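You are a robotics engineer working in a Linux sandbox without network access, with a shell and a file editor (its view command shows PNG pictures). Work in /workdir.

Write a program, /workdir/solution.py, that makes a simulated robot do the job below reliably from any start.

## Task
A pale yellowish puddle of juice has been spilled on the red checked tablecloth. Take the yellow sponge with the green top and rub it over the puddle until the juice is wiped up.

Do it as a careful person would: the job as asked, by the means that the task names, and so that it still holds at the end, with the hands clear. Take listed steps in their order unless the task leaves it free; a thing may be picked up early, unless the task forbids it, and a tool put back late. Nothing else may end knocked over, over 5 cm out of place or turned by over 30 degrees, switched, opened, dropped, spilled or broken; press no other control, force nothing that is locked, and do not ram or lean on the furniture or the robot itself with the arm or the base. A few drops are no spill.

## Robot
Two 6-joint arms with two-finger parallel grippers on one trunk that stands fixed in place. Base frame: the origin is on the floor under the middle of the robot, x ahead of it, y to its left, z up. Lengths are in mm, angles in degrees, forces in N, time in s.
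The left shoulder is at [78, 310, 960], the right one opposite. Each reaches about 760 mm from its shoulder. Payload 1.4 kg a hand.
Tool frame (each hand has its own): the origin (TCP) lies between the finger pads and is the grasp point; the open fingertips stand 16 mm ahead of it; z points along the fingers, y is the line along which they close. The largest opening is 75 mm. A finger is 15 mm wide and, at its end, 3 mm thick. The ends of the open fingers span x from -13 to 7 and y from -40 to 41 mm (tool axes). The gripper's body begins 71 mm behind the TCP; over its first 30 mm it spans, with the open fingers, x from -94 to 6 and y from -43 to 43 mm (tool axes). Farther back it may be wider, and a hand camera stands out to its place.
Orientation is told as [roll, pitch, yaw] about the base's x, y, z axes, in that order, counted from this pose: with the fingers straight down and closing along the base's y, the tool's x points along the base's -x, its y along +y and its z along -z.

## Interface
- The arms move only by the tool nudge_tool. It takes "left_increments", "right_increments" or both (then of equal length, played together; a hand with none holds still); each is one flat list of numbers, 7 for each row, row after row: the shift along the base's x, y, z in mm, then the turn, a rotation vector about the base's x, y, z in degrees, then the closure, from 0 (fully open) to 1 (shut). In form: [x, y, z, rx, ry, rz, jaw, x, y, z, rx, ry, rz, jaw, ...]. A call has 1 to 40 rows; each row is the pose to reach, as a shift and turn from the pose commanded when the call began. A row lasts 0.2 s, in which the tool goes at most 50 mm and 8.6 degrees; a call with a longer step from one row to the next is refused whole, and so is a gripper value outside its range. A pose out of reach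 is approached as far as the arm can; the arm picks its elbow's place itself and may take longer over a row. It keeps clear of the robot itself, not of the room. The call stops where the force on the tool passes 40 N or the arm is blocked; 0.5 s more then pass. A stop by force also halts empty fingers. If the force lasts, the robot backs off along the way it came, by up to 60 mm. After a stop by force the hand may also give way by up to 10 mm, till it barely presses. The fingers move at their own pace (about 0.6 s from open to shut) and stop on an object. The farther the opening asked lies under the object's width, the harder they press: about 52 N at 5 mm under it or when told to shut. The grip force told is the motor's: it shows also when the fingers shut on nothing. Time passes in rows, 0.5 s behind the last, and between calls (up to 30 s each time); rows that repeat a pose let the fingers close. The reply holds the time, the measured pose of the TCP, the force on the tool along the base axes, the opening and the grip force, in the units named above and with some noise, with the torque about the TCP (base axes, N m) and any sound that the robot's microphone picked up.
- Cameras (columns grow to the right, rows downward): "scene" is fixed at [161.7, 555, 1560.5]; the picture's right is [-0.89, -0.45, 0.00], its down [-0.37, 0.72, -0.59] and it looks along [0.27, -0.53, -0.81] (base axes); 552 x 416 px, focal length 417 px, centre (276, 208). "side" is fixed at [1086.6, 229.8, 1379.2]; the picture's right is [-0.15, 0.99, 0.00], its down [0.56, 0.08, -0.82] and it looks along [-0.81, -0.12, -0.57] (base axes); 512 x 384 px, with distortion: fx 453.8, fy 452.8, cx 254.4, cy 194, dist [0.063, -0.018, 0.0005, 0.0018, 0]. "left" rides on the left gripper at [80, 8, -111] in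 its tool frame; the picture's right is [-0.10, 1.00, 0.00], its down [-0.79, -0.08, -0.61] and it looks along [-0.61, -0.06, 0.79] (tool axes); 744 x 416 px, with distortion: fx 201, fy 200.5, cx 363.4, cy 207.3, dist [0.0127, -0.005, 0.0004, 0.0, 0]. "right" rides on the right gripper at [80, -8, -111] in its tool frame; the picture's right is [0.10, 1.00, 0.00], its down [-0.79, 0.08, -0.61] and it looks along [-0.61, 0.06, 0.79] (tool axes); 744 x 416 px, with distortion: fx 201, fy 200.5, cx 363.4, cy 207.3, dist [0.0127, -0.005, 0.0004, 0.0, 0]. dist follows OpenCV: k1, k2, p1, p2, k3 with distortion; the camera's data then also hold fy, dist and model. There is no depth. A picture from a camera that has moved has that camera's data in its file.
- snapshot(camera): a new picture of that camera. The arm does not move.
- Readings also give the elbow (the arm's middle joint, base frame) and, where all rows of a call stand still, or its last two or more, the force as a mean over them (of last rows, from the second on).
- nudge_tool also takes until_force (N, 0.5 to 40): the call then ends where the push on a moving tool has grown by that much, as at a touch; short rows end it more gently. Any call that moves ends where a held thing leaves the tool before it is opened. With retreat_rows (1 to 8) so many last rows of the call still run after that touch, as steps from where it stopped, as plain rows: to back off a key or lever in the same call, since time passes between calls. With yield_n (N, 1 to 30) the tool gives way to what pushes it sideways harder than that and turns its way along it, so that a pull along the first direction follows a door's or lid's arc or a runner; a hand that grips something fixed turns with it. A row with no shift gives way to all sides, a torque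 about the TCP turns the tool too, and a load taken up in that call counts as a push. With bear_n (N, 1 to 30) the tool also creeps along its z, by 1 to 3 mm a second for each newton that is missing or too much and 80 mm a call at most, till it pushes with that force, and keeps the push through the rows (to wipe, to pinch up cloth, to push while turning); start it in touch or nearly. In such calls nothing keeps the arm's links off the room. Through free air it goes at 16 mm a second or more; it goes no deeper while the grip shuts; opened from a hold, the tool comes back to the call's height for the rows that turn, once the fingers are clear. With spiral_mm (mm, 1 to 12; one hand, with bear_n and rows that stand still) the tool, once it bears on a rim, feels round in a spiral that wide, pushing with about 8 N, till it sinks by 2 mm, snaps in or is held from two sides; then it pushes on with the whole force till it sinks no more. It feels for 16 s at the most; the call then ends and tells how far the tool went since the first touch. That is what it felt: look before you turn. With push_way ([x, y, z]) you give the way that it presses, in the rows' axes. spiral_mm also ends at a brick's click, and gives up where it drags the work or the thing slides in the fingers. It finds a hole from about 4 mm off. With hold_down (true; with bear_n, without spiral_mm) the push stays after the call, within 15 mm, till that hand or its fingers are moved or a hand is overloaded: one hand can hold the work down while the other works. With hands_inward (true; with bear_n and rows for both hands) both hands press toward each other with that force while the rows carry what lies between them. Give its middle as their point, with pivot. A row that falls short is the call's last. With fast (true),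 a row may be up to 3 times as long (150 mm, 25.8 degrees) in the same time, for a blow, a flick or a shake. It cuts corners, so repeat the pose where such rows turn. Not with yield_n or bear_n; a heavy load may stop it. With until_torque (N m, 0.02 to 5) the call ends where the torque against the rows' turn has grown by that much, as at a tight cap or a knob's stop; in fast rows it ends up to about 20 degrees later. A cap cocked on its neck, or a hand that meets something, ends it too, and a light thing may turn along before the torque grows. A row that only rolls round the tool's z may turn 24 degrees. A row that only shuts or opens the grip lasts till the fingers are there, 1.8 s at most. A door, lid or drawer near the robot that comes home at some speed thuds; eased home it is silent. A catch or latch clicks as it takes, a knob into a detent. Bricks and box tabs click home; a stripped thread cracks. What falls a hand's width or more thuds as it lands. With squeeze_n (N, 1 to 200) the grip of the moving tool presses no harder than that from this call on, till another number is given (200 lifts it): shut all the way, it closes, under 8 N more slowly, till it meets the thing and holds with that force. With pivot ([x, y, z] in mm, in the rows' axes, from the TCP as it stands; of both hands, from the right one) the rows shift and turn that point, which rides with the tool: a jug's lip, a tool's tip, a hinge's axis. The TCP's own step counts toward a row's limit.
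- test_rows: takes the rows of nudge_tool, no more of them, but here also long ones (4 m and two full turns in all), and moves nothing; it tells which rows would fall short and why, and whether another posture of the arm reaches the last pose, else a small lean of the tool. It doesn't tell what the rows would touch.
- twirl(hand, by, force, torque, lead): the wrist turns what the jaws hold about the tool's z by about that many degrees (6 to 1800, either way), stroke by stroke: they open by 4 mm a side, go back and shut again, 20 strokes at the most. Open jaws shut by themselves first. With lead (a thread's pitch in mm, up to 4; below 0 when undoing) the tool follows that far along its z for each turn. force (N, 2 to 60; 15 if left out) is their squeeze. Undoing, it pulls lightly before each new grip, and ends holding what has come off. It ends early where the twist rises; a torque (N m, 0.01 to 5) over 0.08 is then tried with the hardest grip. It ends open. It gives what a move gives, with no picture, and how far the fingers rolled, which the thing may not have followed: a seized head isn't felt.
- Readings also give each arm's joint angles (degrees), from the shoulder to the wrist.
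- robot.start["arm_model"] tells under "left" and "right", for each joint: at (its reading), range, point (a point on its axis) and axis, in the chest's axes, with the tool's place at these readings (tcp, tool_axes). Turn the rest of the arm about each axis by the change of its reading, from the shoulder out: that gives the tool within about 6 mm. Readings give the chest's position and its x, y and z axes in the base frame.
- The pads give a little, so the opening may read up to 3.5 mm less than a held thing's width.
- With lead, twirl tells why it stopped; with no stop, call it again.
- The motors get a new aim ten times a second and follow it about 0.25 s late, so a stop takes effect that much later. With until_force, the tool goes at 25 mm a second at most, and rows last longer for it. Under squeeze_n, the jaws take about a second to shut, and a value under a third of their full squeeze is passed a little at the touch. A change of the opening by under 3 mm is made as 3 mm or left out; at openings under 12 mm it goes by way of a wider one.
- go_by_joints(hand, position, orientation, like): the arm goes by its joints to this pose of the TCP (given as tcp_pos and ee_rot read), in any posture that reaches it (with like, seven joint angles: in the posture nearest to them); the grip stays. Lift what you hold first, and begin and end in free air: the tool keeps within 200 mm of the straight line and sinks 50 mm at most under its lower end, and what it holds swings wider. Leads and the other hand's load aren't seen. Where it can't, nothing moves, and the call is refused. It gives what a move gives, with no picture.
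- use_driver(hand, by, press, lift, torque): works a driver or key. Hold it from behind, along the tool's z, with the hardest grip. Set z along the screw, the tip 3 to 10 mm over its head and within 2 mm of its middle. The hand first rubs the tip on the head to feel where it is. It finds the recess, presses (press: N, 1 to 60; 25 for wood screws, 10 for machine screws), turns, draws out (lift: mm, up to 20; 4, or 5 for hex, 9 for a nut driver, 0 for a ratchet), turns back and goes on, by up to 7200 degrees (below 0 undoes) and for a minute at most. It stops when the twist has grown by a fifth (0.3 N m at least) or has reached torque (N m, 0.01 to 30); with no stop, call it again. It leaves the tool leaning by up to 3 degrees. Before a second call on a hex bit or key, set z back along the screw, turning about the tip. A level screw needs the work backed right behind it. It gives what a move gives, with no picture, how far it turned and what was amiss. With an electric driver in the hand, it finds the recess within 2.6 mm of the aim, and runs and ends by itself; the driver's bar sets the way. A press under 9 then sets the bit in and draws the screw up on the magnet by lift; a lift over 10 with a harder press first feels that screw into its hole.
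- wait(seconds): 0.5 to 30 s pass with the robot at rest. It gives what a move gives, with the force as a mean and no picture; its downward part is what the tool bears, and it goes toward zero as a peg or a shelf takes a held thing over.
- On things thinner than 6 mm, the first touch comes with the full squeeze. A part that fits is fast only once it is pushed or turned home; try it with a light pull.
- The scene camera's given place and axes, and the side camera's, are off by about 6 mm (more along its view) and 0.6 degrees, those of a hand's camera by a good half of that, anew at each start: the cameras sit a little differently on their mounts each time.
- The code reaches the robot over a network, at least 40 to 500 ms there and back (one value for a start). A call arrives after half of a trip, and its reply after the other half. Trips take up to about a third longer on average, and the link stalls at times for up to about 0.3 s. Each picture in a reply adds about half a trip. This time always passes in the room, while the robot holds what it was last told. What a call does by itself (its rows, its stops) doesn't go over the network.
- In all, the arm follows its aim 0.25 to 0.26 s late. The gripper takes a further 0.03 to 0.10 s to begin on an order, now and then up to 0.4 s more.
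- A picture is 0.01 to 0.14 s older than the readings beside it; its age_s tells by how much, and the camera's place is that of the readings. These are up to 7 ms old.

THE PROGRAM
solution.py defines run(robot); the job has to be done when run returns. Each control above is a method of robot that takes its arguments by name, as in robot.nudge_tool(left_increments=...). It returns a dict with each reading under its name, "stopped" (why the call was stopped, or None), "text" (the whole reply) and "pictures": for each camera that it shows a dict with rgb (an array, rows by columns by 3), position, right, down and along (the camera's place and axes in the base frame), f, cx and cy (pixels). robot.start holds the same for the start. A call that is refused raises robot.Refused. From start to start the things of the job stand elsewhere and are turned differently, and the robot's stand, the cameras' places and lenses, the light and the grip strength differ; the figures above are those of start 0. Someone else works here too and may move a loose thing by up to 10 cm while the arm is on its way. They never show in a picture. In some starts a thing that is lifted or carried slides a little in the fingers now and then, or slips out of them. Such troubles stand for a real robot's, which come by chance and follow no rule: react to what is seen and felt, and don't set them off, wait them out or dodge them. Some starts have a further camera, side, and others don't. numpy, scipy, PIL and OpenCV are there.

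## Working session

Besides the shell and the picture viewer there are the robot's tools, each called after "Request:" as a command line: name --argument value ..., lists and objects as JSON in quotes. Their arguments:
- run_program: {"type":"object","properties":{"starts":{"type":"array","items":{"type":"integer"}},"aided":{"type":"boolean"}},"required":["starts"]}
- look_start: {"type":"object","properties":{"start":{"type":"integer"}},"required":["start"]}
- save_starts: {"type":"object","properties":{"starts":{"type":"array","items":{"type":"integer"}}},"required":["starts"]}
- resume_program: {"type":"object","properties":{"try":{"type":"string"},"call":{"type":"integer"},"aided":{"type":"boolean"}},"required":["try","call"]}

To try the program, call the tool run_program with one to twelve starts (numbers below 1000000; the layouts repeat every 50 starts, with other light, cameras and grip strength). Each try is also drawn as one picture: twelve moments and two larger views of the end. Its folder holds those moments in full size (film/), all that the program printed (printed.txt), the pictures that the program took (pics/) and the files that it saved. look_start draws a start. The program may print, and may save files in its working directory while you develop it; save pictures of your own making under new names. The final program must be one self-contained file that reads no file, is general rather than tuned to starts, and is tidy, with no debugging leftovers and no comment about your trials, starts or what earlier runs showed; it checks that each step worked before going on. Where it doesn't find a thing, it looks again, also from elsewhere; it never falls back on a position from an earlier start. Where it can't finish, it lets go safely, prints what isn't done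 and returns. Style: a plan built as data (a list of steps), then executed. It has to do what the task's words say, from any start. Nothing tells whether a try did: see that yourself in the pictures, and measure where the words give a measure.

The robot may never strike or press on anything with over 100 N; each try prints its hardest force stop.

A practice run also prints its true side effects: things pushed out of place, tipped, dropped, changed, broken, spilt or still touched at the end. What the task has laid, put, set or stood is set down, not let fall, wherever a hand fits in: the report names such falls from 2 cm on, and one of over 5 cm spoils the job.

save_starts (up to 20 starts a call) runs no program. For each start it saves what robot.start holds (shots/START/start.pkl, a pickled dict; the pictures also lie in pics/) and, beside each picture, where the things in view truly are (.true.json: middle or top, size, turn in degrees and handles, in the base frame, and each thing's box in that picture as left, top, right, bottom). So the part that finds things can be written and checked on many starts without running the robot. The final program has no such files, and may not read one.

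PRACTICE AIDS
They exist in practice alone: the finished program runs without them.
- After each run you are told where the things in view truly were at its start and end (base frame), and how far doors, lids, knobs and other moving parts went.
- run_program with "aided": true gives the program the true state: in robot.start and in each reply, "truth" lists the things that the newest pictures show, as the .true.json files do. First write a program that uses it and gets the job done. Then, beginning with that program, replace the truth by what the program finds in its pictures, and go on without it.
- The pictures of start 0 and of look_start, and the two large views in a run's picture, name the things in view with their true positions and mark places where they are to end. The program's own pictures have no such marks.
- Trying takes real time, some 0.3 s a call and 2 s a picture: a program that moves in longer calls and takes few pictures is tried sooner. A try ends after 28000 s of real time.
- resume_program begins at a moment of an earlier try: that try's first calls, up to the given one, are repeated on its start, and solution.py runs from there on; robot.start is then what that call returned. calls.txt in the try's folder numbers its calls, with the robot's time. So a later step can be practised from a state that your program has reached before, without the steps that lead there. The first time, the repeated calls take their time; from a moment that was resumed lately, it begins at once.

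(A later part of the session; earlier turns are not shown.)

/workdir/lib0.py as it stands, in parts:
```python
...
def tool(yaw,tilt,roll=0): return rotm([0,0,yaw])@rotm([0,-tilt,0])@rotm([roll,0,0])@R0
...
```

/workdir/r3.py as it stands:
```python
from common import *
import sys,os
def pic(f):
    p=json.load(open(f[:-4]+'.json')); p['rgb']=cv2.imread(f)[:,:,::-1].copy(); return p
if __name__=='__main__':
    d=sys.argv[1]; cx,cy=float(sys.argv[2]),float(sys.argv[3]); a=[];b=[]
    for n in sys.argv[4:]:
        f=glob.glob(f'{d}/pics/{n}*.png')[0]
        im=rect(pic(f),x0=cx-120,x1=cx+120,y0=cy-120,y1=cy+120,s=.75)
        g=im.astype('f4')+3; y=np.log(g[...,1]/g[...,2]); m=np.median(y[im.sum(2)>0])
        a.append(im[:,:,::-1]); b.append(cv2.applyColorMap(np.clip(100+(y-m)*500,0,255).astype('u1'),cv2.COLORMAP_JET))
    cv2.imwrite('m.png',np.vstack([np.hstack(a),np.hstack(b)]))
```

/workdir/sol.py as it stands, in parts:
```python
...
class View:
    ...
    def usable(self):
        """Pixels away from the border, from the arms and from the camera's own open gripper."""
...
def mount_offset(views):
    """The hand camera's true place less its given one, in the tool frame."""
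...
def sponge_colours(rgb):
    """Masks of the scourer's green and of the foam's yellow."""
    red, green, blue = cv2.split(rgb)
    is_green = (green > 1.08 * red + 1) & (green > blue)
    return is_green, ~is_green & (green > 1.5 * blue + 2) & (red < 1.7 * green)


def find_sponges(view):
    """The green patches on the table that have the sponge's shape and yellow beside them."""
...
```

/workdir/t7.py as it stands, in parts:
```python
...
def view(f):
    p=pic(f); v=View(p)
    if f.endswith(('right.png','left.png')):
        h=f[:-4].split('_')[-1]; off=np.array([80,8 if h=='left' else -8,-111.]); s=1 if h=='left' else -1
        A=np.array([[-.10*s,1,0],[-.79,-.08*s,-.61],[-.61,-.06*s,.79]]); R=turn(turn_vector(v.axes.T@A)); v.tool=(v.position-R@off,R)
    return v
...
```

```bash
cd /workdir; cat > t25.py <<'E'
from t7 import *
num=lambda f:int(f.split('/')[-1].split('_')[0])
out=[]
fs=sorted(glob.glob('runs/030_start33/pics/*.png'),key=num)
for f in fs[4:10]:
    v=view(f); print(f[-13:],[(s.top.round().tolist(),round(s.yaw),round(s.misfit,1)) for s in find_sponges(v)])
out.append(cv2.imread([f for f in fs if f.endswith('scene.png')][1])[:330,:450])
fs=sorted(glob.glob('runs/030_start35/pics/*.png'),key=num)
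for f in fs[12:30]:
    v=view(f)
    if v.tool is None or f.endswith('right.png') or v.tool[0][2]>835: print(f[-13:],None if v.tool is None else v.tool[0].round(),[(s.top.round().tolist(),round(s.yaw),round(s.misfit,1)) for s in find_sponges(v)])
R=[f for f in fs[12:] if f.endswith('right.png')][:3]
out+=[cv2.imread(f)[:330,220:520] for f in R]
cv2.imwrite('m.png',np.hstack(out))
E
python3 t25.py
```

```text
003_scene.png [([616.0, 187.0, 791.0], 84, np.float64(2.2))]
/004_side.png [([615.0, 177.0, 791.0], 84, np.float64(1.4))]
007_right.png [([606.0, 184.0, 781.0], 82, np.float64(0.6))]
009_scene.png [([617.0, 187.0, 791.0], 84, np.float64(2.3))]
/010_side.png [([615.0, 177.0, 791.0], 84, np.float64(1.4))]
/013_left.png [([613.0, 170.0, 798.0], 81, np.float64(0.4))]
/043_left.png [407.  86. 848.] [([465.0, 122.0, 792.0], 35, np.float64(0.4))]
047_right.png [445. 101. 896.] [([476.0, 150.0, 811.0], 40, np.float64(0.5))]
049_right.png [458. 145. 851.] [([475.0, 148.0, 811.0], 40, np.float64(0.4))]
052_right.png [463. 140. 843.] [([474.0, 147.0, 810.0], 40, np.float64(0.4))]
058_right.png [464. 142. 800.] []
061_right.png [461. 138. 829.] []
064_right.png [519.  62. 827.] []
067_right.png [521.  58. 811.] []
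075_right.png [549. -94. 793.] []
077_right.png [502.  33. 795.] []
080_right.png [ 511. -106.  792.] []
082_right.png [454.  12. 793.] []
085_right.png [ 484. -116.  792.] []
087_right.png [473.  25. 794.] []
```

View /workdir/m.png

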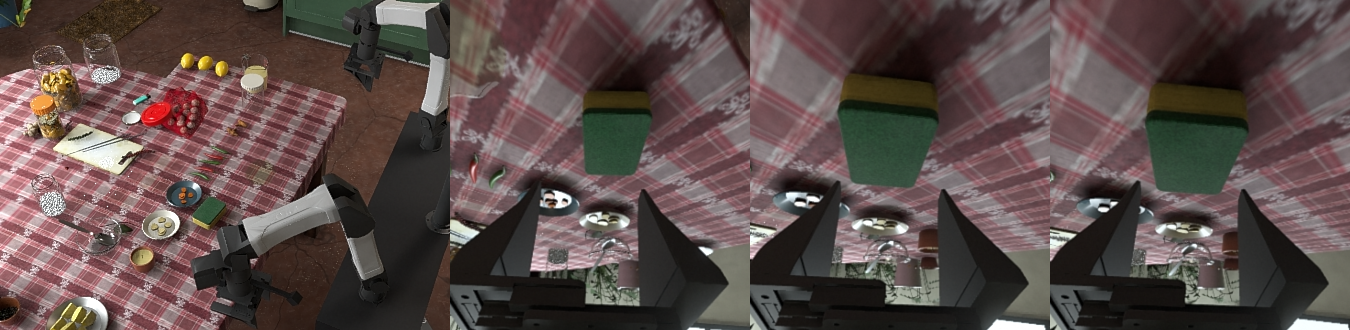

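```bash
cd /workdir; grep -ho "Grasp(.*)" runs/01[4-9]*/trace.txt runs/02*/trace.txt | sort | uniq -c | sort -k3,3 | awk '{printf "%s %s%s%s; ",$1,$2,$3,$4}'; echo; cat > t26.py <<'E'
from t7 import *
num=lambda f:int(f.split('/')[-1].split('_')[0])
fs=[f for f in sorted(glob.glob('runs/030_start35/pics/*right.png'),key=num)]
f=[f for f in fs if 835<view(f).tool[0][2]<860 and num(f)>80][0]; print(f,view(f).tool[0])
import sol
old=sol.fit_sponge
def spy(*a):
    s=old(*a); print('  fit',s.top.round(),round(s.yaw),s.lean.round(1),round(s.misfit,1)); return s
sol.fit_sponge=spy
for off in(np.zeros(3),mount_offset([view(x) for x in fs[:3]])):
    v=view(f); v.position=v.position+v.tool[1]@off; print(off,len(find_sponges(v)))
g,y=sponge_colours(cv2.GaussianBlur(v.rgb,(0,0),.7)); im=cv2.imread(f); m=im.copy(); m[g]=(0,255,0); m[y]=(0,255,255); m[~v.usable()]//=2
cv2.imwrite('m.png',np.hstack([im[60:330,180:560],m[60:330,180:560]]))
E
python3 t26.py
```

```text
2 Grasp(tilt=35,roll=-4,back=0); 4 Grasp(tilt=25,roll=-4,back=0); 4 Grasp(tilt=40,roll=-8,back=16); 8 Grasp(tilt=35,roll=-8,back=0); 14 Grasp(tilt=30,roll=-8,back=0); 20 Grasp(tilt=40,roll=-8,back=8); 58 Grasp(tilt=40,roll=0,back=8); 176 Grasp(tilt=30,roll=0,back=0); 199 Grasp(tilt=10,roll=0,back=0); 225 Grasp(tilt=20,roll=0,back=0); 239 Grasp(tilt=35,roll=0,back=0); 250 Grasp(tilt=25,roll=0,back=0); 253 Grasp(tilt=40,roll=0,back=0); 13 Grasp(tilt=25,roll=4,back=0); 22 Grasp(tilt=40,roll=4,back=0); 31 Grasp(tilt=35,roll=4,back=0); 
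runs/030_start35/pics/111_right.png [410.35653006  74.44501924 846.04657629]
  fit [474. 125. 813.] 39 [ 1.3 -5.1] 0.6
[0. 0. 0.] 1
[ 4.8  1.5 -4.8] 0
```

View /workdir/m.png

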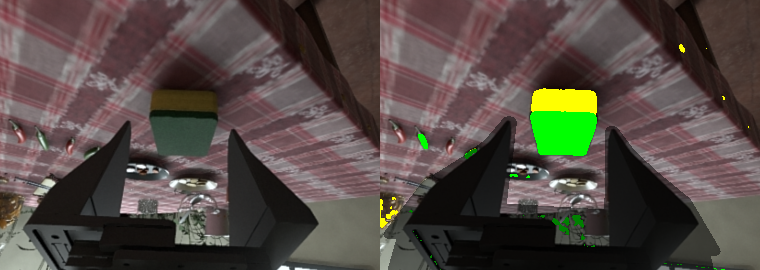

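```bash
cd /workdir && cat build.sh && wc -l src/*.py && cat src/a_head.py src/b_view.py
```

```text
#!/bin/bash
cd /workdir; cat src/[a-f]_*.py > sol.py
if [ "$1" = final ]; then cp sol.py solution.py; else cat sol.py dbg.py $1 > solution.py; fi
python3 -m pyflakes sol.py 2>/dev/null; python3 -c "import sol"
  102 src/a_head.py
  170 src/b_view.py
  106 src/c_map.py
  211 src/d_rig.py
  106 src/e_grasp.py
  323 src/f_job.py
 1018 total
"""Wipe a puddle of juice off the tablecloth with the sponge.

Lengths are in mm and angles in degrees, in the robot's base frame.
"""
from collections import namedtuple
from functools import lru_cache
from itertools import product

import cv2
import numpy as np
from scipy import ndimage
from scipy.optimize import least_squares
from scipy.spatial.transform import Rotation

TABLE_Z = 760.0                 # nominal; each grasp measures the height anew
SPONGE_L, SPONGE_W, SPONGE_H = 93.0, 63.0, 32.0
SPONGE_CORNER = 7.0             # radius of its upright edges
SCOURER_H = 6.0                 # thickness of its green layer

# Outline of an open finger as the hand camera sees it, in the tool frame.
FINGER_EDGE = np.array([[-22, 37.5, -15], [-9, 37.5, 2], [4, 37.5, 16.5],
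                        [5, 41, 15.5], [5, 46.5, -12], [5, 54.5, -31]])
FINGER_ROOT = np.array([[5, 66, -50], [5, 66, -75], [-50, 37.5, -45]])
PALM = np.array([[5, -66, -60], [5, 66, -60], [5, 45, -125], [5, -45, -125]])

OPENING = 75.0
TIP_LENGTH = 16.0               # from the TCP to the fingertips
TIP_CLEARANCE = 10.0            # from the fingertips to the table in a grasp
GRIP_WIDTH = 36.0               # the foam is pinched to this width
HOLD_FORCE = 2.0                # least grip force that shows foam between the fingers, N
HOVER = 42.0                    # height over the grasp of the last look
LIFT, CARRY = 30.0, 22.0        # heights over the table to which the sponge is lifted and then sent
SAG = 4.0                       # the lifted sponge hangs so much lower in the fingers
RUN_IN = 24.0                   # length of the straight way down to an exact pose
LEAST_ELBOW_BEND = 30.0
PARK = {"left": np.array([270.0, 520.0, 960.0]), "right": np.array([300.0, -400.0, 960.0])}
LOOKOUTS = [("left", 330.0), ("left", 150.0), ("right", 0.0), ("right", -200.0)]  # hand and y

WIPE_MARGIN = 14.0              # the strokes cover so much more than the juice that was seen
CREEP = 20.0                    # the puddle may spread by so much while the sponge is fetched
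LANE_SPACING = 36.0
LEAST_STROKE = 110.0
THING_CLEARANCE = 30.0          # from the wiping sponge to other things
DRAG = (12.0, 32.0)             # the hand trails its command by this much when it rubs lightly
IN_PLACE = (30.0, 20.0)         # a sponge that is off by less distance and angle lies in its place
MOST_ATTEMPTS = 14
MOST_WIPES = 4

DRY_TINT, WET_TINT = 0.05, 0.06
SPONGE_GLOW = 38.0              # the foam tints the cloth this far round it
CELL = 2.0                      # the table is mapped in cells of this size
GRID = np.stack(np.meshgrid(np.arange(260, 840, CELL), np.arange(-480, 560, CELL), [TABLE_Z],
                            indexing="ij"), -1)[:, :, 0]

UP = np.array([0.0, 0.0, 1.0])
FINGERS_DOWN = np.diag([-1.0, 1.0, -1.0])


# ---------------------------------------------------------------- geometry

def turn(vector):
    return cv2.Rodrigues(np.radians(np.asarray(vector, float)))[0]


def turn_vector(matrix):
    return Rotation.from_matrix(matrix).as_rotvec(degrees=True)


def remainder(move, done):
    """What is left of a move (a shift and a turn vector) after part of it is done."""
    return np.r_[move[:3] - done[:3], turn_vector(turn(move[3:]) @ turn(done[3:]).T)]


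def heading(yaw):
    return np.array([np.cos(np.radians(yaw)), np.sin(np.radians(yaw)), 0.0])


def bearing(vector):
    return np.degrees(np.arctan2(vector[1], vector[0]))


def wrap(angle, period=360.0):
    return (angle + period / 2) % period - period / 2


def flat_distance(a, b):
    return float(np.hypot(a[0] - b[0], a[1] - b[1]))


def tool_axes(yaw, tilt, roll=0.0):
    """Fingers down, leaning by tilt toward the heading yaw and by roll to its left."""
    return turn(yaw * UP) @ turn([roll, 0, 0]) @ turn([0, -tilt, 0]) @ FINGERS_DOWN


def tool_yaw(tool):
    return bearing(np.cross(tool[:, 1], UP))


def read_pose(reply, hand):
    angles = Rotation.from_euler("xyz", reply[hand + "_ee_rot"], degrees=True)
    return np.array(reply[hand + "_tcp_pos"], float), angles.as_matrix() @ FINGERS_DOWN


# ------------------------------------------------------------------ vision

class View:
    """One picture with its camera.

    tool is the pose of the hand that carries the camera; balls, as (centre,
    radius), enclose the arms that may stand in a fixed camera's way.
    """

    def __init__(self, picture, tool=None, balls=()):
        self.rgb = np.asarray(picture["rgb"])[..., :3].astype(np.float32)
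        self.position = np.array(picture["position"], float)
        self.axes = np.array([picture[k] for k in ("right", "down", "along")], float)
        self.focal = np.array([picture["f"], picture.get("fy") or picture["f"]], float)
        self.centre = np.array([picture["cx"], picture["cy"]], float)
        dist = picture.get("dist")
        self.dist = np.zeros(5) if dist is None else np.array(dist, float)
        self.tool = tool
        self.balls = balls

    def ideal(self, points):
        """Distortion-free picture coordinates of points, in focal lengths."""
        local = (np.asarray(points, float) - self.position) @ self.axes.T
        return local[..., :2] / np.maximum(local[..., 2:], 1e-3)

    def project(self, points):
        xy = self.ideal(points)
        x, y = np.moveaxis(np.clip(xy, -2.2, 2.2), -1, 0)
        k1, k2, p1, p2, k3 = self.dist
        r2 = x * x + y * y
        gain = 1 + r2 * (k1 + r2 * (k2 + r2 * k3))
        bent = np.stack([x * gain + 2 * p1 * x * y + p2 * (r2 + 2 * x * x),
                         y * gain + 2 * p2 * x * y + p1 * (r2 + 2 * y * y)], -1)
        return np.where(r2[..., None] < 4.8, bent, 3 * np.clip(xy, -9, 9)) * self.focal + self.centre

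    def undistort(self, pixels):
        bent = (np.asarray(pixels, float) - self.centre) / self.focal
        return cv2.undistortPoints(bent.reshape(-1, 1, 2), np.eye(3), self.dist)[:, 0]

    def onto_plane(self, pixels, z):
        xy = self.undistort(pixels)
        rays = np.c_[xy, np.ones(len(xy))] @ self.axes
        return self.position + rays * (z - self.position[2]) / np.minimum(rays[:, 2:], -1e-3)

    def from_tool(self, points):
        return self.tool[0] + np.asarray(points) @ self.tool[1].T

    def usable(self):
        """Pixels away from the border, from the arms and from the camera's own open gripper."""
        mask = np.zeros(self.rgb.shape[:2], np.uint8)
        mask[2:-2, 2:-2] = 1
        for centre, radius in self.balls:
            depth = (centre - self.position) @ self.axes[2]
            if depth > radius:
                pixel = self.ideal(centre) * self.focal + self.centre
                cv2.circle(mask, [int(value) for value in pixel], int(radius * self.focal[0] / depth), 0, -1)
        if self.tool is not None:
            finger = np.vstack([FINGER_EDGE, FINGER_ROOT])
            for part in (finger, finger * [1, -1, 1], PALM):
                outline = self.project(self.from_tool(part)).round().astype(np.int32)
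                cv2.fillPoly(mask, [outline], 0)
                cv2.polylines(mask, [outline], True, 0, 7)
        return mask > 0


def finger_contrast(view, offsets):
    """How well the fingers' outline fits the picture for each shift of the camera on its mount."""
    shade = np.log(cv2.GaussianBlur(view.rgb[..., 0], (0, 0), 0.8) + 10)
    total = np.zeros(len(offsets))
    for side in (1, -1):
        edge = FINGER_EDGE * [1, side, 1]
        line = np.vstack([np.linspace(a, b, 8, endpoint=False) for a, b in zip(edge, edge[1:])])
        outline = view.project(view.from_tool(line))
        normal = np.gradient(outline, axis=0)[:, ::-1] * [1, -1]
        normal /= np.linalg.norm(normal, axis=1, keepdims=True)
        normal *= np.sign(np.sum(normal * (outline - outline.mean(0))))
        pixels = view.project(view.from_tool(line[None] - offsets[:, None]))
        outside, inside = (ndimage.map_coordinates(shade, (pixels + d * normal).T[::-1], order=1)
                           for d in (1.5, -1.5))
        total += np.tanh((outside - inside) / 0.6).mean(0)
    return total


def mount_offset(views):
    """The hand camera's true place less its given one, in the tool frame."""
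    best = np.zeros(3)
    for span, step in ((13.5, 1.5), (1.5, 0.3)):
        ticks = np.arange(-span, span + step / 2, step)
        offsets = best + np.stack(np.meshgrid(ticks, ticks, ticks), -1).reshape(-1, 3)
        score = np.mean([finger_contrast(view, offsets) for view in views], axis=0)
        best = offsets[np.argmax(score - 6e-4 * np.sum(offsets ** 2, axis=1))]
    return best


# top: middle of the green face; lean: how the picture's level differs from the true one
Sponge = namedtuple("Sponge", "top yaw lean misfit")


def scourer_points(top, yaw, lean):
    """Points whose hull is the sponge's green layer."""
    angles = np.radians(np.arange(0, 360, 22.5) + 11.25)
    way = np.c_[np.cos(angles), np.sin(angles)]
    core = np.sign(way) * (np.array([SPONGE_L, SPONGE_W]) / 2 - SPONGE_CORNER)
    rings = [np.c_[core + way * (SPONGE_CORNER - inset), np.full(len(way), -depth)]
             for inset, depth in ((1.5, 0), (0, 1.5), (0, SCOURER_H))]
    return top + np.vstack(rings) @ (turn([*lean, 0]) @ turn(yaw * UP)).T


def hull_distance(points, corners):
    """Signed distance of picture points from the convex hull of corners."""
    hull = corners[cv2.convexHull(corners.astype(np.float32), returnPoints=False)[:, 0]]
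    normal = (np.roll(hull, -1, 0) - hull)[:, ::-1] * [1, -1]
    normal /= np.linalg.norm(normal, axis=1, keepdims=True) + 1e-12
    return np.max(points @ normal.T - np.sum(hull * normal, 1), axis=1)


def fit_sponge(view, outline, guess, yaw):
    """Fit the green layer to outline pixels; a hand camera's height and level are left looser."""
    seen = view.undistort(outline) * view.focal[0]
    slack = np.array([2.0, 0.1, 0.1] if view.tool is None else [12.0, 4.0, 4.0])
    weight = np.sqrt(40 / len(seen))

    def gaps(x):
        return hull_distance(seen, view.ideal(scourer_points(x[:3], x[3], x[4:])) * view.focal[0])

    def residuals(x):
        gap = gaps(x)
        return np.r_[weight * gap / (1 + gap ** 2) ** 0.25, 0.5 * np.r_[x[2] - guess[2], x[4:]] / slack]

    fits = [least_squares(residuals, np.r_[guess, yaw + quarter, 0, 0], max_nfev=40) for quarter in (0, 90)]
    x = min(fits, key=lambda fit: fit.cost).x
    pixel = np.linalg.norm(x[:3] - view.position) / view.focal[0]
    return Sponge(x[:3], wrap(x[3], 180), x[4:], np.percentile(np.abs(gaps(x)), 85) * pixel)


def sponge_colours(rgb):
    """Masks of the scourer's green and of the foam's yellow."""
    red, green, blue = cv2.split(rgb)
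    is_green = (green > 1.08 * red + 1) & (green > blue)
    return is_green, ~is_green & (green > 1.5 * blue + 2) & (red < 1.7 * green)


def find_sponges(view):
    """The green patches on the table that have the sponge's shape and yellow beside them."""
    zoom = 2
    size = np.array(view.rgb.shape[1::-1]) * zoom
    green, yellow = sponge_colours(cv2.resize(cv2.GaussianBlur(view.rgb, (0, 0), 0.7), tuple(size)))
    green = cv2.morphologyEx(green.astype(np.uint8), cv2.MORPH_OPEN, np.ones((5, 5), np.uint8))
    by_yellow = ndimage.uniform_filter(yellow.astype(np.float32), 11) > 0.15
    usable = view.usable()
    found = []
    for contour in cv2.findContours(green, cv2.RETR_EXTERNAL, cv2.CHAIN_APPROX_NONE)[0]:
        if len(contour) < 60 or by_yellow[contour[:, 0, 1], contour[:, 0, 0]].mean() < 0.08:
            continue
        pixels = (contour[:, 0] + 0.5) / zoom - 0.5
        plan = view.onto_plane(pixels, TABLE_Z + SPONGE_H)[:, :2].astype(np.float32)
        middle, _, angle = cv2.minAreaRect(plan)
        share = cv2.contourArea(plan) / (SPONGE_L * SPONGE_W)
        if not (0.45 < share < 2.0 and 200 < middle[0] < 850 and abs(middle[1]) < 650):
            continue
        clear = usable[tuple(pixels.round().astype(int).clip(0, size // zoom - 1).T[::-1])]
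        if clear.mean() < 0.55:
            continue
        outline = pixels[clear][::max(1, int(clear.sum()) // 120)]
        sponge = fit_sponge(view, outline, np.array([*middle, TABLE_Z + SPONGE_H]), angle)
        if sponge.misfit < 4 and np.linalg.norm(sponge.lean) < 14:
            found.append(sponge)
    return found
```

```bash
cd /workdir && cat src/c_map.py src/d_rig.py
```

```text
def disc(radius):
    size = 2 * int(round(radius / CELL)) + 1
    return cv2.getStructuringElement(cv2.MORPH_ELLIPSE, (size, size))


def grown(mask, radius):
    return cv2.dilate(mask.astype(np.uint8), disc(radius)) > 0


def shrunk(mask, radius):
    return ~grown(~mask, radius)


def patches(mask):
    labels, count = ndimage.label(mask)
    return [labels == k for k in range(1, count + 1)]


def spread(values):
    return np.ptp(np.percentile(values, [5, 95]))


def clearance(blocked):
    """For each cell, its distance from the nearest blocked one."""
    return ndimage.distance_transform_edt(np.pad(~blocked, 1))[1:-1, 1:-1] * CELL


def at_points(cells, points):
    index = (points[..., :2] - GRID[0, 0, :2]) / CELL
    return ndimage.map_coordinates(cells, np.moveaxis(index, -1, 0), order=0, mode="nearest")


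class TableMap:
    """A picture redrawn from above on GRID and sorted into dry cloth, wet cloth and the rest.

    The cloth's greys and reds lie on one line in the plane of log(R/G) and
    log(G/B); juice takes away blue and so lifts a colour off that line.
    specks are the wet cells that stand out from the picture's grain; marks
    are all coloured cells but the sponge's.
    """

    def __init__(self, view):
        pixels = view.project(GRID).astype(np.float32)
        drawn = cv2.remap(cv2.GaussianBlur(view.rgb, (0, 0), 0.6), pixels, None, cv2.INTER_LINEAR)
        usable = cv2.remap(view.usable().astype(np.uint8), pixels, None, cv2.INTER_NEAREST) > 0
        rays = GRID - view.position
        steep = -rays[..., 2] > 0.25 * np.linalg.norm(rays, axis=-1)
        self.seen = shrunk(usable & steep, 4)
        red, green, blue = cv2.split(np.log(cv2.GaussianBlur(drawn, (0, 0), 1.0) + 4))
        self.shade, self.redness = red, red - green
        reds = self.seen & (self.redness > 0.2) & (self.redness < 0.8)
        if reds.sum() > 200:
            self.tint = self.lift_off_cloth(green - blue, reds)
        else:
            self.tint, self.seen = np.zeros_like(red), np.zeros_like(reds)
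        plain = self.seen & (np.abs(self.tint) < DRY_TINT) & (self.redness > -0.04)
        self.cloth = plain & grown(shrunk(plain & (self.redness > 0.25), 2), 36)
        coloured = self.seen & ((self.tint > 0.33) | (self.redness < -0.12) | (self.redness > 1.25))
        coloured = grown(shrunk(coloured, 2), 2)
        self.sponge = np.zeros_like(coloured)
        for patch in patches(grown(coloured, 4)):
            if np.sum(patch & (self.redness < -0.12)) * CELL ** 2 > 0.5 * SPONGE_L * SPONGE_W:
                self.sponge |= patch
        tinted = self.seen & (self.tint > WET_TINT)
        self.wet = tinted & ~grown(coloured, 8) & ~grown(self.sponge, 10)
        glow = grown(self.sponge, SPONGE_GLOW)
        self.specks = grown(shrunk(self.wet & ~glow, 3), 3)
        self.marks = (coloured & ~self.sponge) | grown(shrunk(tinted & ~glow, 2), 2)

    def lift_off_cloth(self, yellowness, reds):
        """How much yellower each cell is than dry cloth, whose colour is fitted from its red checks on."""
        redness = self.redness
        level = yellowness + 0.16 * redness
        tint = level - np.percentile(level[reds], 6) - 0.015
        x, y = np.moveaxis(GRID[..., :2] - GRID[reds][:, :2].mean(0), -1, 0) / 500
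        terms = np.stack([np.ones_like(x), redness, redness ** 2, x, y], -1)
        for limit in (0.045, 0.04, 0.035, 0.035):
            dry = self.seen & (np.abs(tint) < limit) & (redness > 0.06) & (redness < 0.8)
            a, b = terms[dry], level[dry]
            stiffness = np.diag([1e-6, 2e-4, 2e-4, 2e-3, 2e-3]) * (len(a) + 1)
            tint = level - terms @ np.linalg.solve(a.T @ a + stiffness, a.T @ b)
        return tint

    def looks_like_puddle(self, patch):
        """A puddle is roundish and evenly tinted, with cloth round it and the checks showing through."""
        area, core = patch.sum() * CELL ** 2, shrunk(patch, 4)
        ring = grown(patch, 24) & ~grown(patch, 8) & self.seen
        if not (1800 < area < 25000 and ring.any()):
            return False
        enclosing = 4 * np.pi * np.linalg.eigvalsh(np.cov(GRID[patch][:, :2].T))[-1]
        return (area > 0.38 * enclosing and self.cloth[ring].mean() > 0.66
                and spread(self.tint[core]) < 0.14 and spread(self.redness[core]) > 0.15
                and spread(self.shade[core]) < 0.9
                and abs(np.median(self.shade[core]) - np.median(self.shade[ring])) < 0.35)

    def puddles(self):
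        return [patch for patch in patches(grown(shrunk(self.wet, 10), 10)) if self.looks_like_puddle(patch)]


def wet_spots(tables):
    """The specks that are shown by at least as many pictures as show dry cloth all round them."""
    ayes = np.sum([grown(table.specks, 16) for table in tables], axis=0)
    noes = np.sum([shrunk(table.cloth, 16) for table in tables], axis=0)
    return np.any([table.specks for table in tables], axis=0) & (ayes >= noes)


# ------------------------------------------------------------------- robot

class Setback(Exception):
    """A step did not work; the job is looked at and planned again."""


class Arm:
    """Kinematics of one arm, to tell which poses it reaches with room to spare."""

    def __init__(self, start, hand):
        model = start["arm_model"][hand]
        chest, origin = np.array(start["chest axes"], float), np.array(start["chest position"], float)
        self.real = real = np.linalg.norm(model["axis"], axis=1) > 0.5
        self.angles = np.array(model["at"], float)[real]
        self.low, self.high = (np.array(model["range"], float)[real] + [6, -6]).T
        self.low[2] = LEAST_ELBOW_BEND
        self.points = np.array(model["point"], float)[real] @ chest + origin
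        self.axes = np.array(model["axis"], float)[real] @ chest
        self.tool = np.array(model["tcp"]) @ chest + origin, (np.array(model["tool_axes"]) @ chest).T

    def forward(self, angles):
        rotation, shift, points, axes = np.eye(3), np.zeros(3), [], []
        for change, point, axis in zip(angles - self.angles, self.points, self.axes):
            points.append(rotation @ point + shift)
            axes.append(rotation @ axis)
            rotation = rotation @ turn(axis * change)
            shift = points[-1] - rotation @ point
        return rotation @ self.tool[0] + shift, rotation @ self.tool[1], np.array(points), np.array(axes)

    def balls(self, readings):
        """Balls that enclose the arm at these joint readings."""
        tcp, _, points, _ = self.forward(np.array(readings, float)[self.real])
        links = [(centre, 55) for a, b in zip(points, points[1:]) for centre in np.linspace(a, b, 8)]
        return links + [(centre, 90) for centre in np.linspace(points[-1], tcp, 4)[:-1]]

    def outward(self, point):
        return bearing(point - self.points[0])

    def reaches(self, position, tool):
        angles = self.angles.clip(self.low, self.high)
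        angles[0] += self.axes[0, 2] * wrap(self.outward(position) - self.outward(self.points[3]))
        least = np.inf
        for count in range(25):
            here, axes_here, points, axes = self.forward(angles)
            error = np.r_[position - here, 3.5 * turn_vector(tool @ axes_here.T)]
            if np.linalg.norm(error) < 1:
                return True
            if count > 5 and np.linalg.norm(error) > 0.97 * least:
                break
            least = np.linalg.norm(error)
            jacobian = np.vstack([np.radians(np.cross(axes, here - points).T), 3.5 * axes.T])
            step = jacobian.T @ np.linalg.solve(jacobian @ jacobian.T + 0.02 * np.eye(6), error)
            angles = (angles + step * min(1, 25 / np.abs(step).max())).clip(self.low, self.high)
        return False


class Rig:
    """The robot's moves and cameras, with its latest readings."""

    def __init__(self, robot):
        self.robot = robot
        self.readings = robot.start
        self.arms = {hand: Arm(robot.start, hand) for hand in PARK}
        self.opening = {hand: OPENING for hand in PARK}
        pictures = robot.start["pictures"]
        self.fixed_cameras = [name for name in pictures if name not in PARK]
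        self.finger_views = {hand: [View(pictures[hand], self.pose(hand))] for hand in PARK}
        self.mounts = {hand: views[0] for hand, views in self.finger_views.items()}
        self.offsets = {hand: mount_offset(views) for hand, views in self.finger_views.items()}

    def pose(self, hand):
        return read_pose(self.readings, hand)

    def look(self, camera, calibrate=False):
        picture = self.robot.snapshot(camera=camera)["pictures"][camera]
        if camera not in PARK:
            return View(picture, balls=[ball for hand, arm in self.arms.items()
                                        for ball in arm.balls(self.readings[hand + "_joint angles"])])
        first, view = self.mounts[camera], View(picture)
        motion = turn(turn_vector(view.axes.T @ first.axes))
        view.tool = view.position + motion @ (first.tool[0] - first.position), motion @ first.tool[1]
        if calibrate:
            self.finger_views[camera] = self.finger_views[camera][-2:] + [View(picture, view.tool)]
            self.offsets[camera] = mount_offset(self.finger_views[camera])
        view.position = view.position + view.tool[1] @ self.offsets[camera]
        return view

    def send(self, hand, legs, step):
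        """Go through legs, step mm a row; tell why the arm stopped, if it did."""
        rows, last = [], np.zeros(6)
        for leg in legs:
            length, angle = np.linalg.norm((leg - last).reshape(2, 3), axis=1)
            count = int(np.ceil(max(length / step, angle / 6, 1)))
            rows.extend(np.linspace(last, leg, count + 1)[1:])
            last = leg
        done, closure = np.zeros(6), 1 - self.opening[hand] / OPENING
        for first in range(0, len(rows), 40):
            part = rows[first:first + 40]
            flat = [float(value) for row in part for value in (*remainder(row, done), closure)]
            self.readings = self.robot.nudge_tool(**{hand + "_increments": flat})
            if self.readings["stopped"]:
                break
            done = part[-1]
        return self.readings["stopped"]

    def play(self, hand, legs, step):
        """Go through legs, each a shift and a turn from the pose commanded now.

        Foam that gives between the fingers can be reported as lost, so the
        move goes on as long as the grip force shows that it is still there.
        """
        legs = np.array(legs, float)
        for _ in range(4):
            position, tool = self.pose(hand)
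            stopped = self.send(hand, legs, step)
            if not stopped:
                return
            if not ("left the tool" in stopped and self.grips(hand)):
                break
            here, axes = self.pose(hand)
            legs = [remainder(leg, np.r_[here - position, turn_vector(axes @ tool.T)]) for leg in legs]
        raise Setback(f"the {hand} arm {stopped}")

    def shift(self, hand, vector, step=12):
        self.play(hand, [[*vector, 0, 0, 0]], step)

    def move(self, hand, position, tool=None, step=25):
        """Go to a pose by the readings; a wide turn leads through the outward heading."""
        here, axes = self.pose(hand)
        tool = axes if tool is None else tool
        swing = tool_yaw(tool) - tool_yaw(axes)
        if abs(swing) > 120:
            self.move(hand, (here + position) / 2, turn(swing / 2 * UP) @ axes, step)
            self.move(hand, position, tool, step)
            return
        self.play(hand, [[*(position - here), *turn_vector(tool @ axes.T)]], step)
        if flat_distance(self.pose(hand)[0], position) > 35:
            raise Setback(f"the {hand} hand did not get where it was sent")

    def approach(self, hand, position, tool):
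        """Come down to a nearby pose by a loop that is the same each time.

        The soft joints rest off their aim according to the way they last
        moved. The loop repeats that error, so a second go makes up for it,
        and it stays as it is when the hand goes on straight down.
        """
        here, axes = self.pose(hand)
        error = np.r_[position - here, turn_vector(tool @ axes.T)]
        above = error + np.r_[RUN_IN * UP, 0, 0, 0]
        detour = np.r_[15 * heading(self.arms[hand].outward(position) + 140), 3 * tool @ [0.6, 0, 1]]
        self.play(hand, [above + detour, above, error], step=8)

    def set_opening(self, hand, width):
        self.opening[hand] = width
        for _ in range(3):
            self.shift(hand, np.zeros(3))
            if abs(self.readings[hand + "_grip_width"] - width) < 3:
                return
        raise Setback(f"the {hand} fingers do not move to {width:.0f} mm")

    def grips(self, hand):
        return self.opening[hand] < OPENING and self.readings[hand + "_grip_force"] > HOLD_FORCE

    def rise_to(self, hand, z):
        for _ in range(5):
            lack = z - self.pose(hand)[0][2]
            if lack < 6:
                return
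            self.shift(hand, max(lack, 10) * UP)
        raise Setback(f"the {hand} hand does not rise")

    def lower_to(self, hand, z):
        for short in (12, 0, 0):
            excess = self.pose(hand)[0][2] - z - short
            if excess > 2:
                self.shift(hand, -excess * UP, step=5)

    def withdraw(self, hand):
        """Open the fingers and draw them off the sponge's end; rising beside it could roll it over.

        The joints' slack is taken up first, or the hand would sink onto the table on its way back.
        """
        position, tool = self.pose(hand)
        if position[2] < TABLE_Z + SPONGE_H + TIP_LENGTH + 12:
            for _ in range(7):
                self.shift(hand, 4 * UP)
                if self.pose(hand)[0][2] > position[2] + 1.5:
                    break
            self.set_opening(hand, OPENING)
            back = -heading(tool_yaw(tool))
            self.play(hand, [[*(way * back - 4 * UP), 0, 0, 0] for way in (16, SPONGE_L / 2 + 20)], step=7)
        self.rise_to(hand, TABLE_Z + 90)

    def touch_down(self, hand):
        """Push down till the hand stops following, then ease off so that the sponge just touches."""
        resisted = 0.0
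        for _ in range(14):
            before = self.pose(hand)[0][2]
            self.shift(hand, -8 * UP, step=4)
            z = self.pose(hand)[0][2]
            resisted = max(resisted + 8 - (before - z), 0)
            if resisted > (5 if z < TABLE_Z + SPONGE_H + 10 else 35):
                self.shift(hand, (resisted - 2) * UP, step=4)
                return
        raise Setback("the sponge did not meet the table")

    def park(self, hand):
        if np.linalg.norm(self.pose(hand)[0] - PARK[hand]) > 40:
            self.withdraw(hand)
            self.move(hand, PARK[hand], FINGERS_DOWN, step=35)
```

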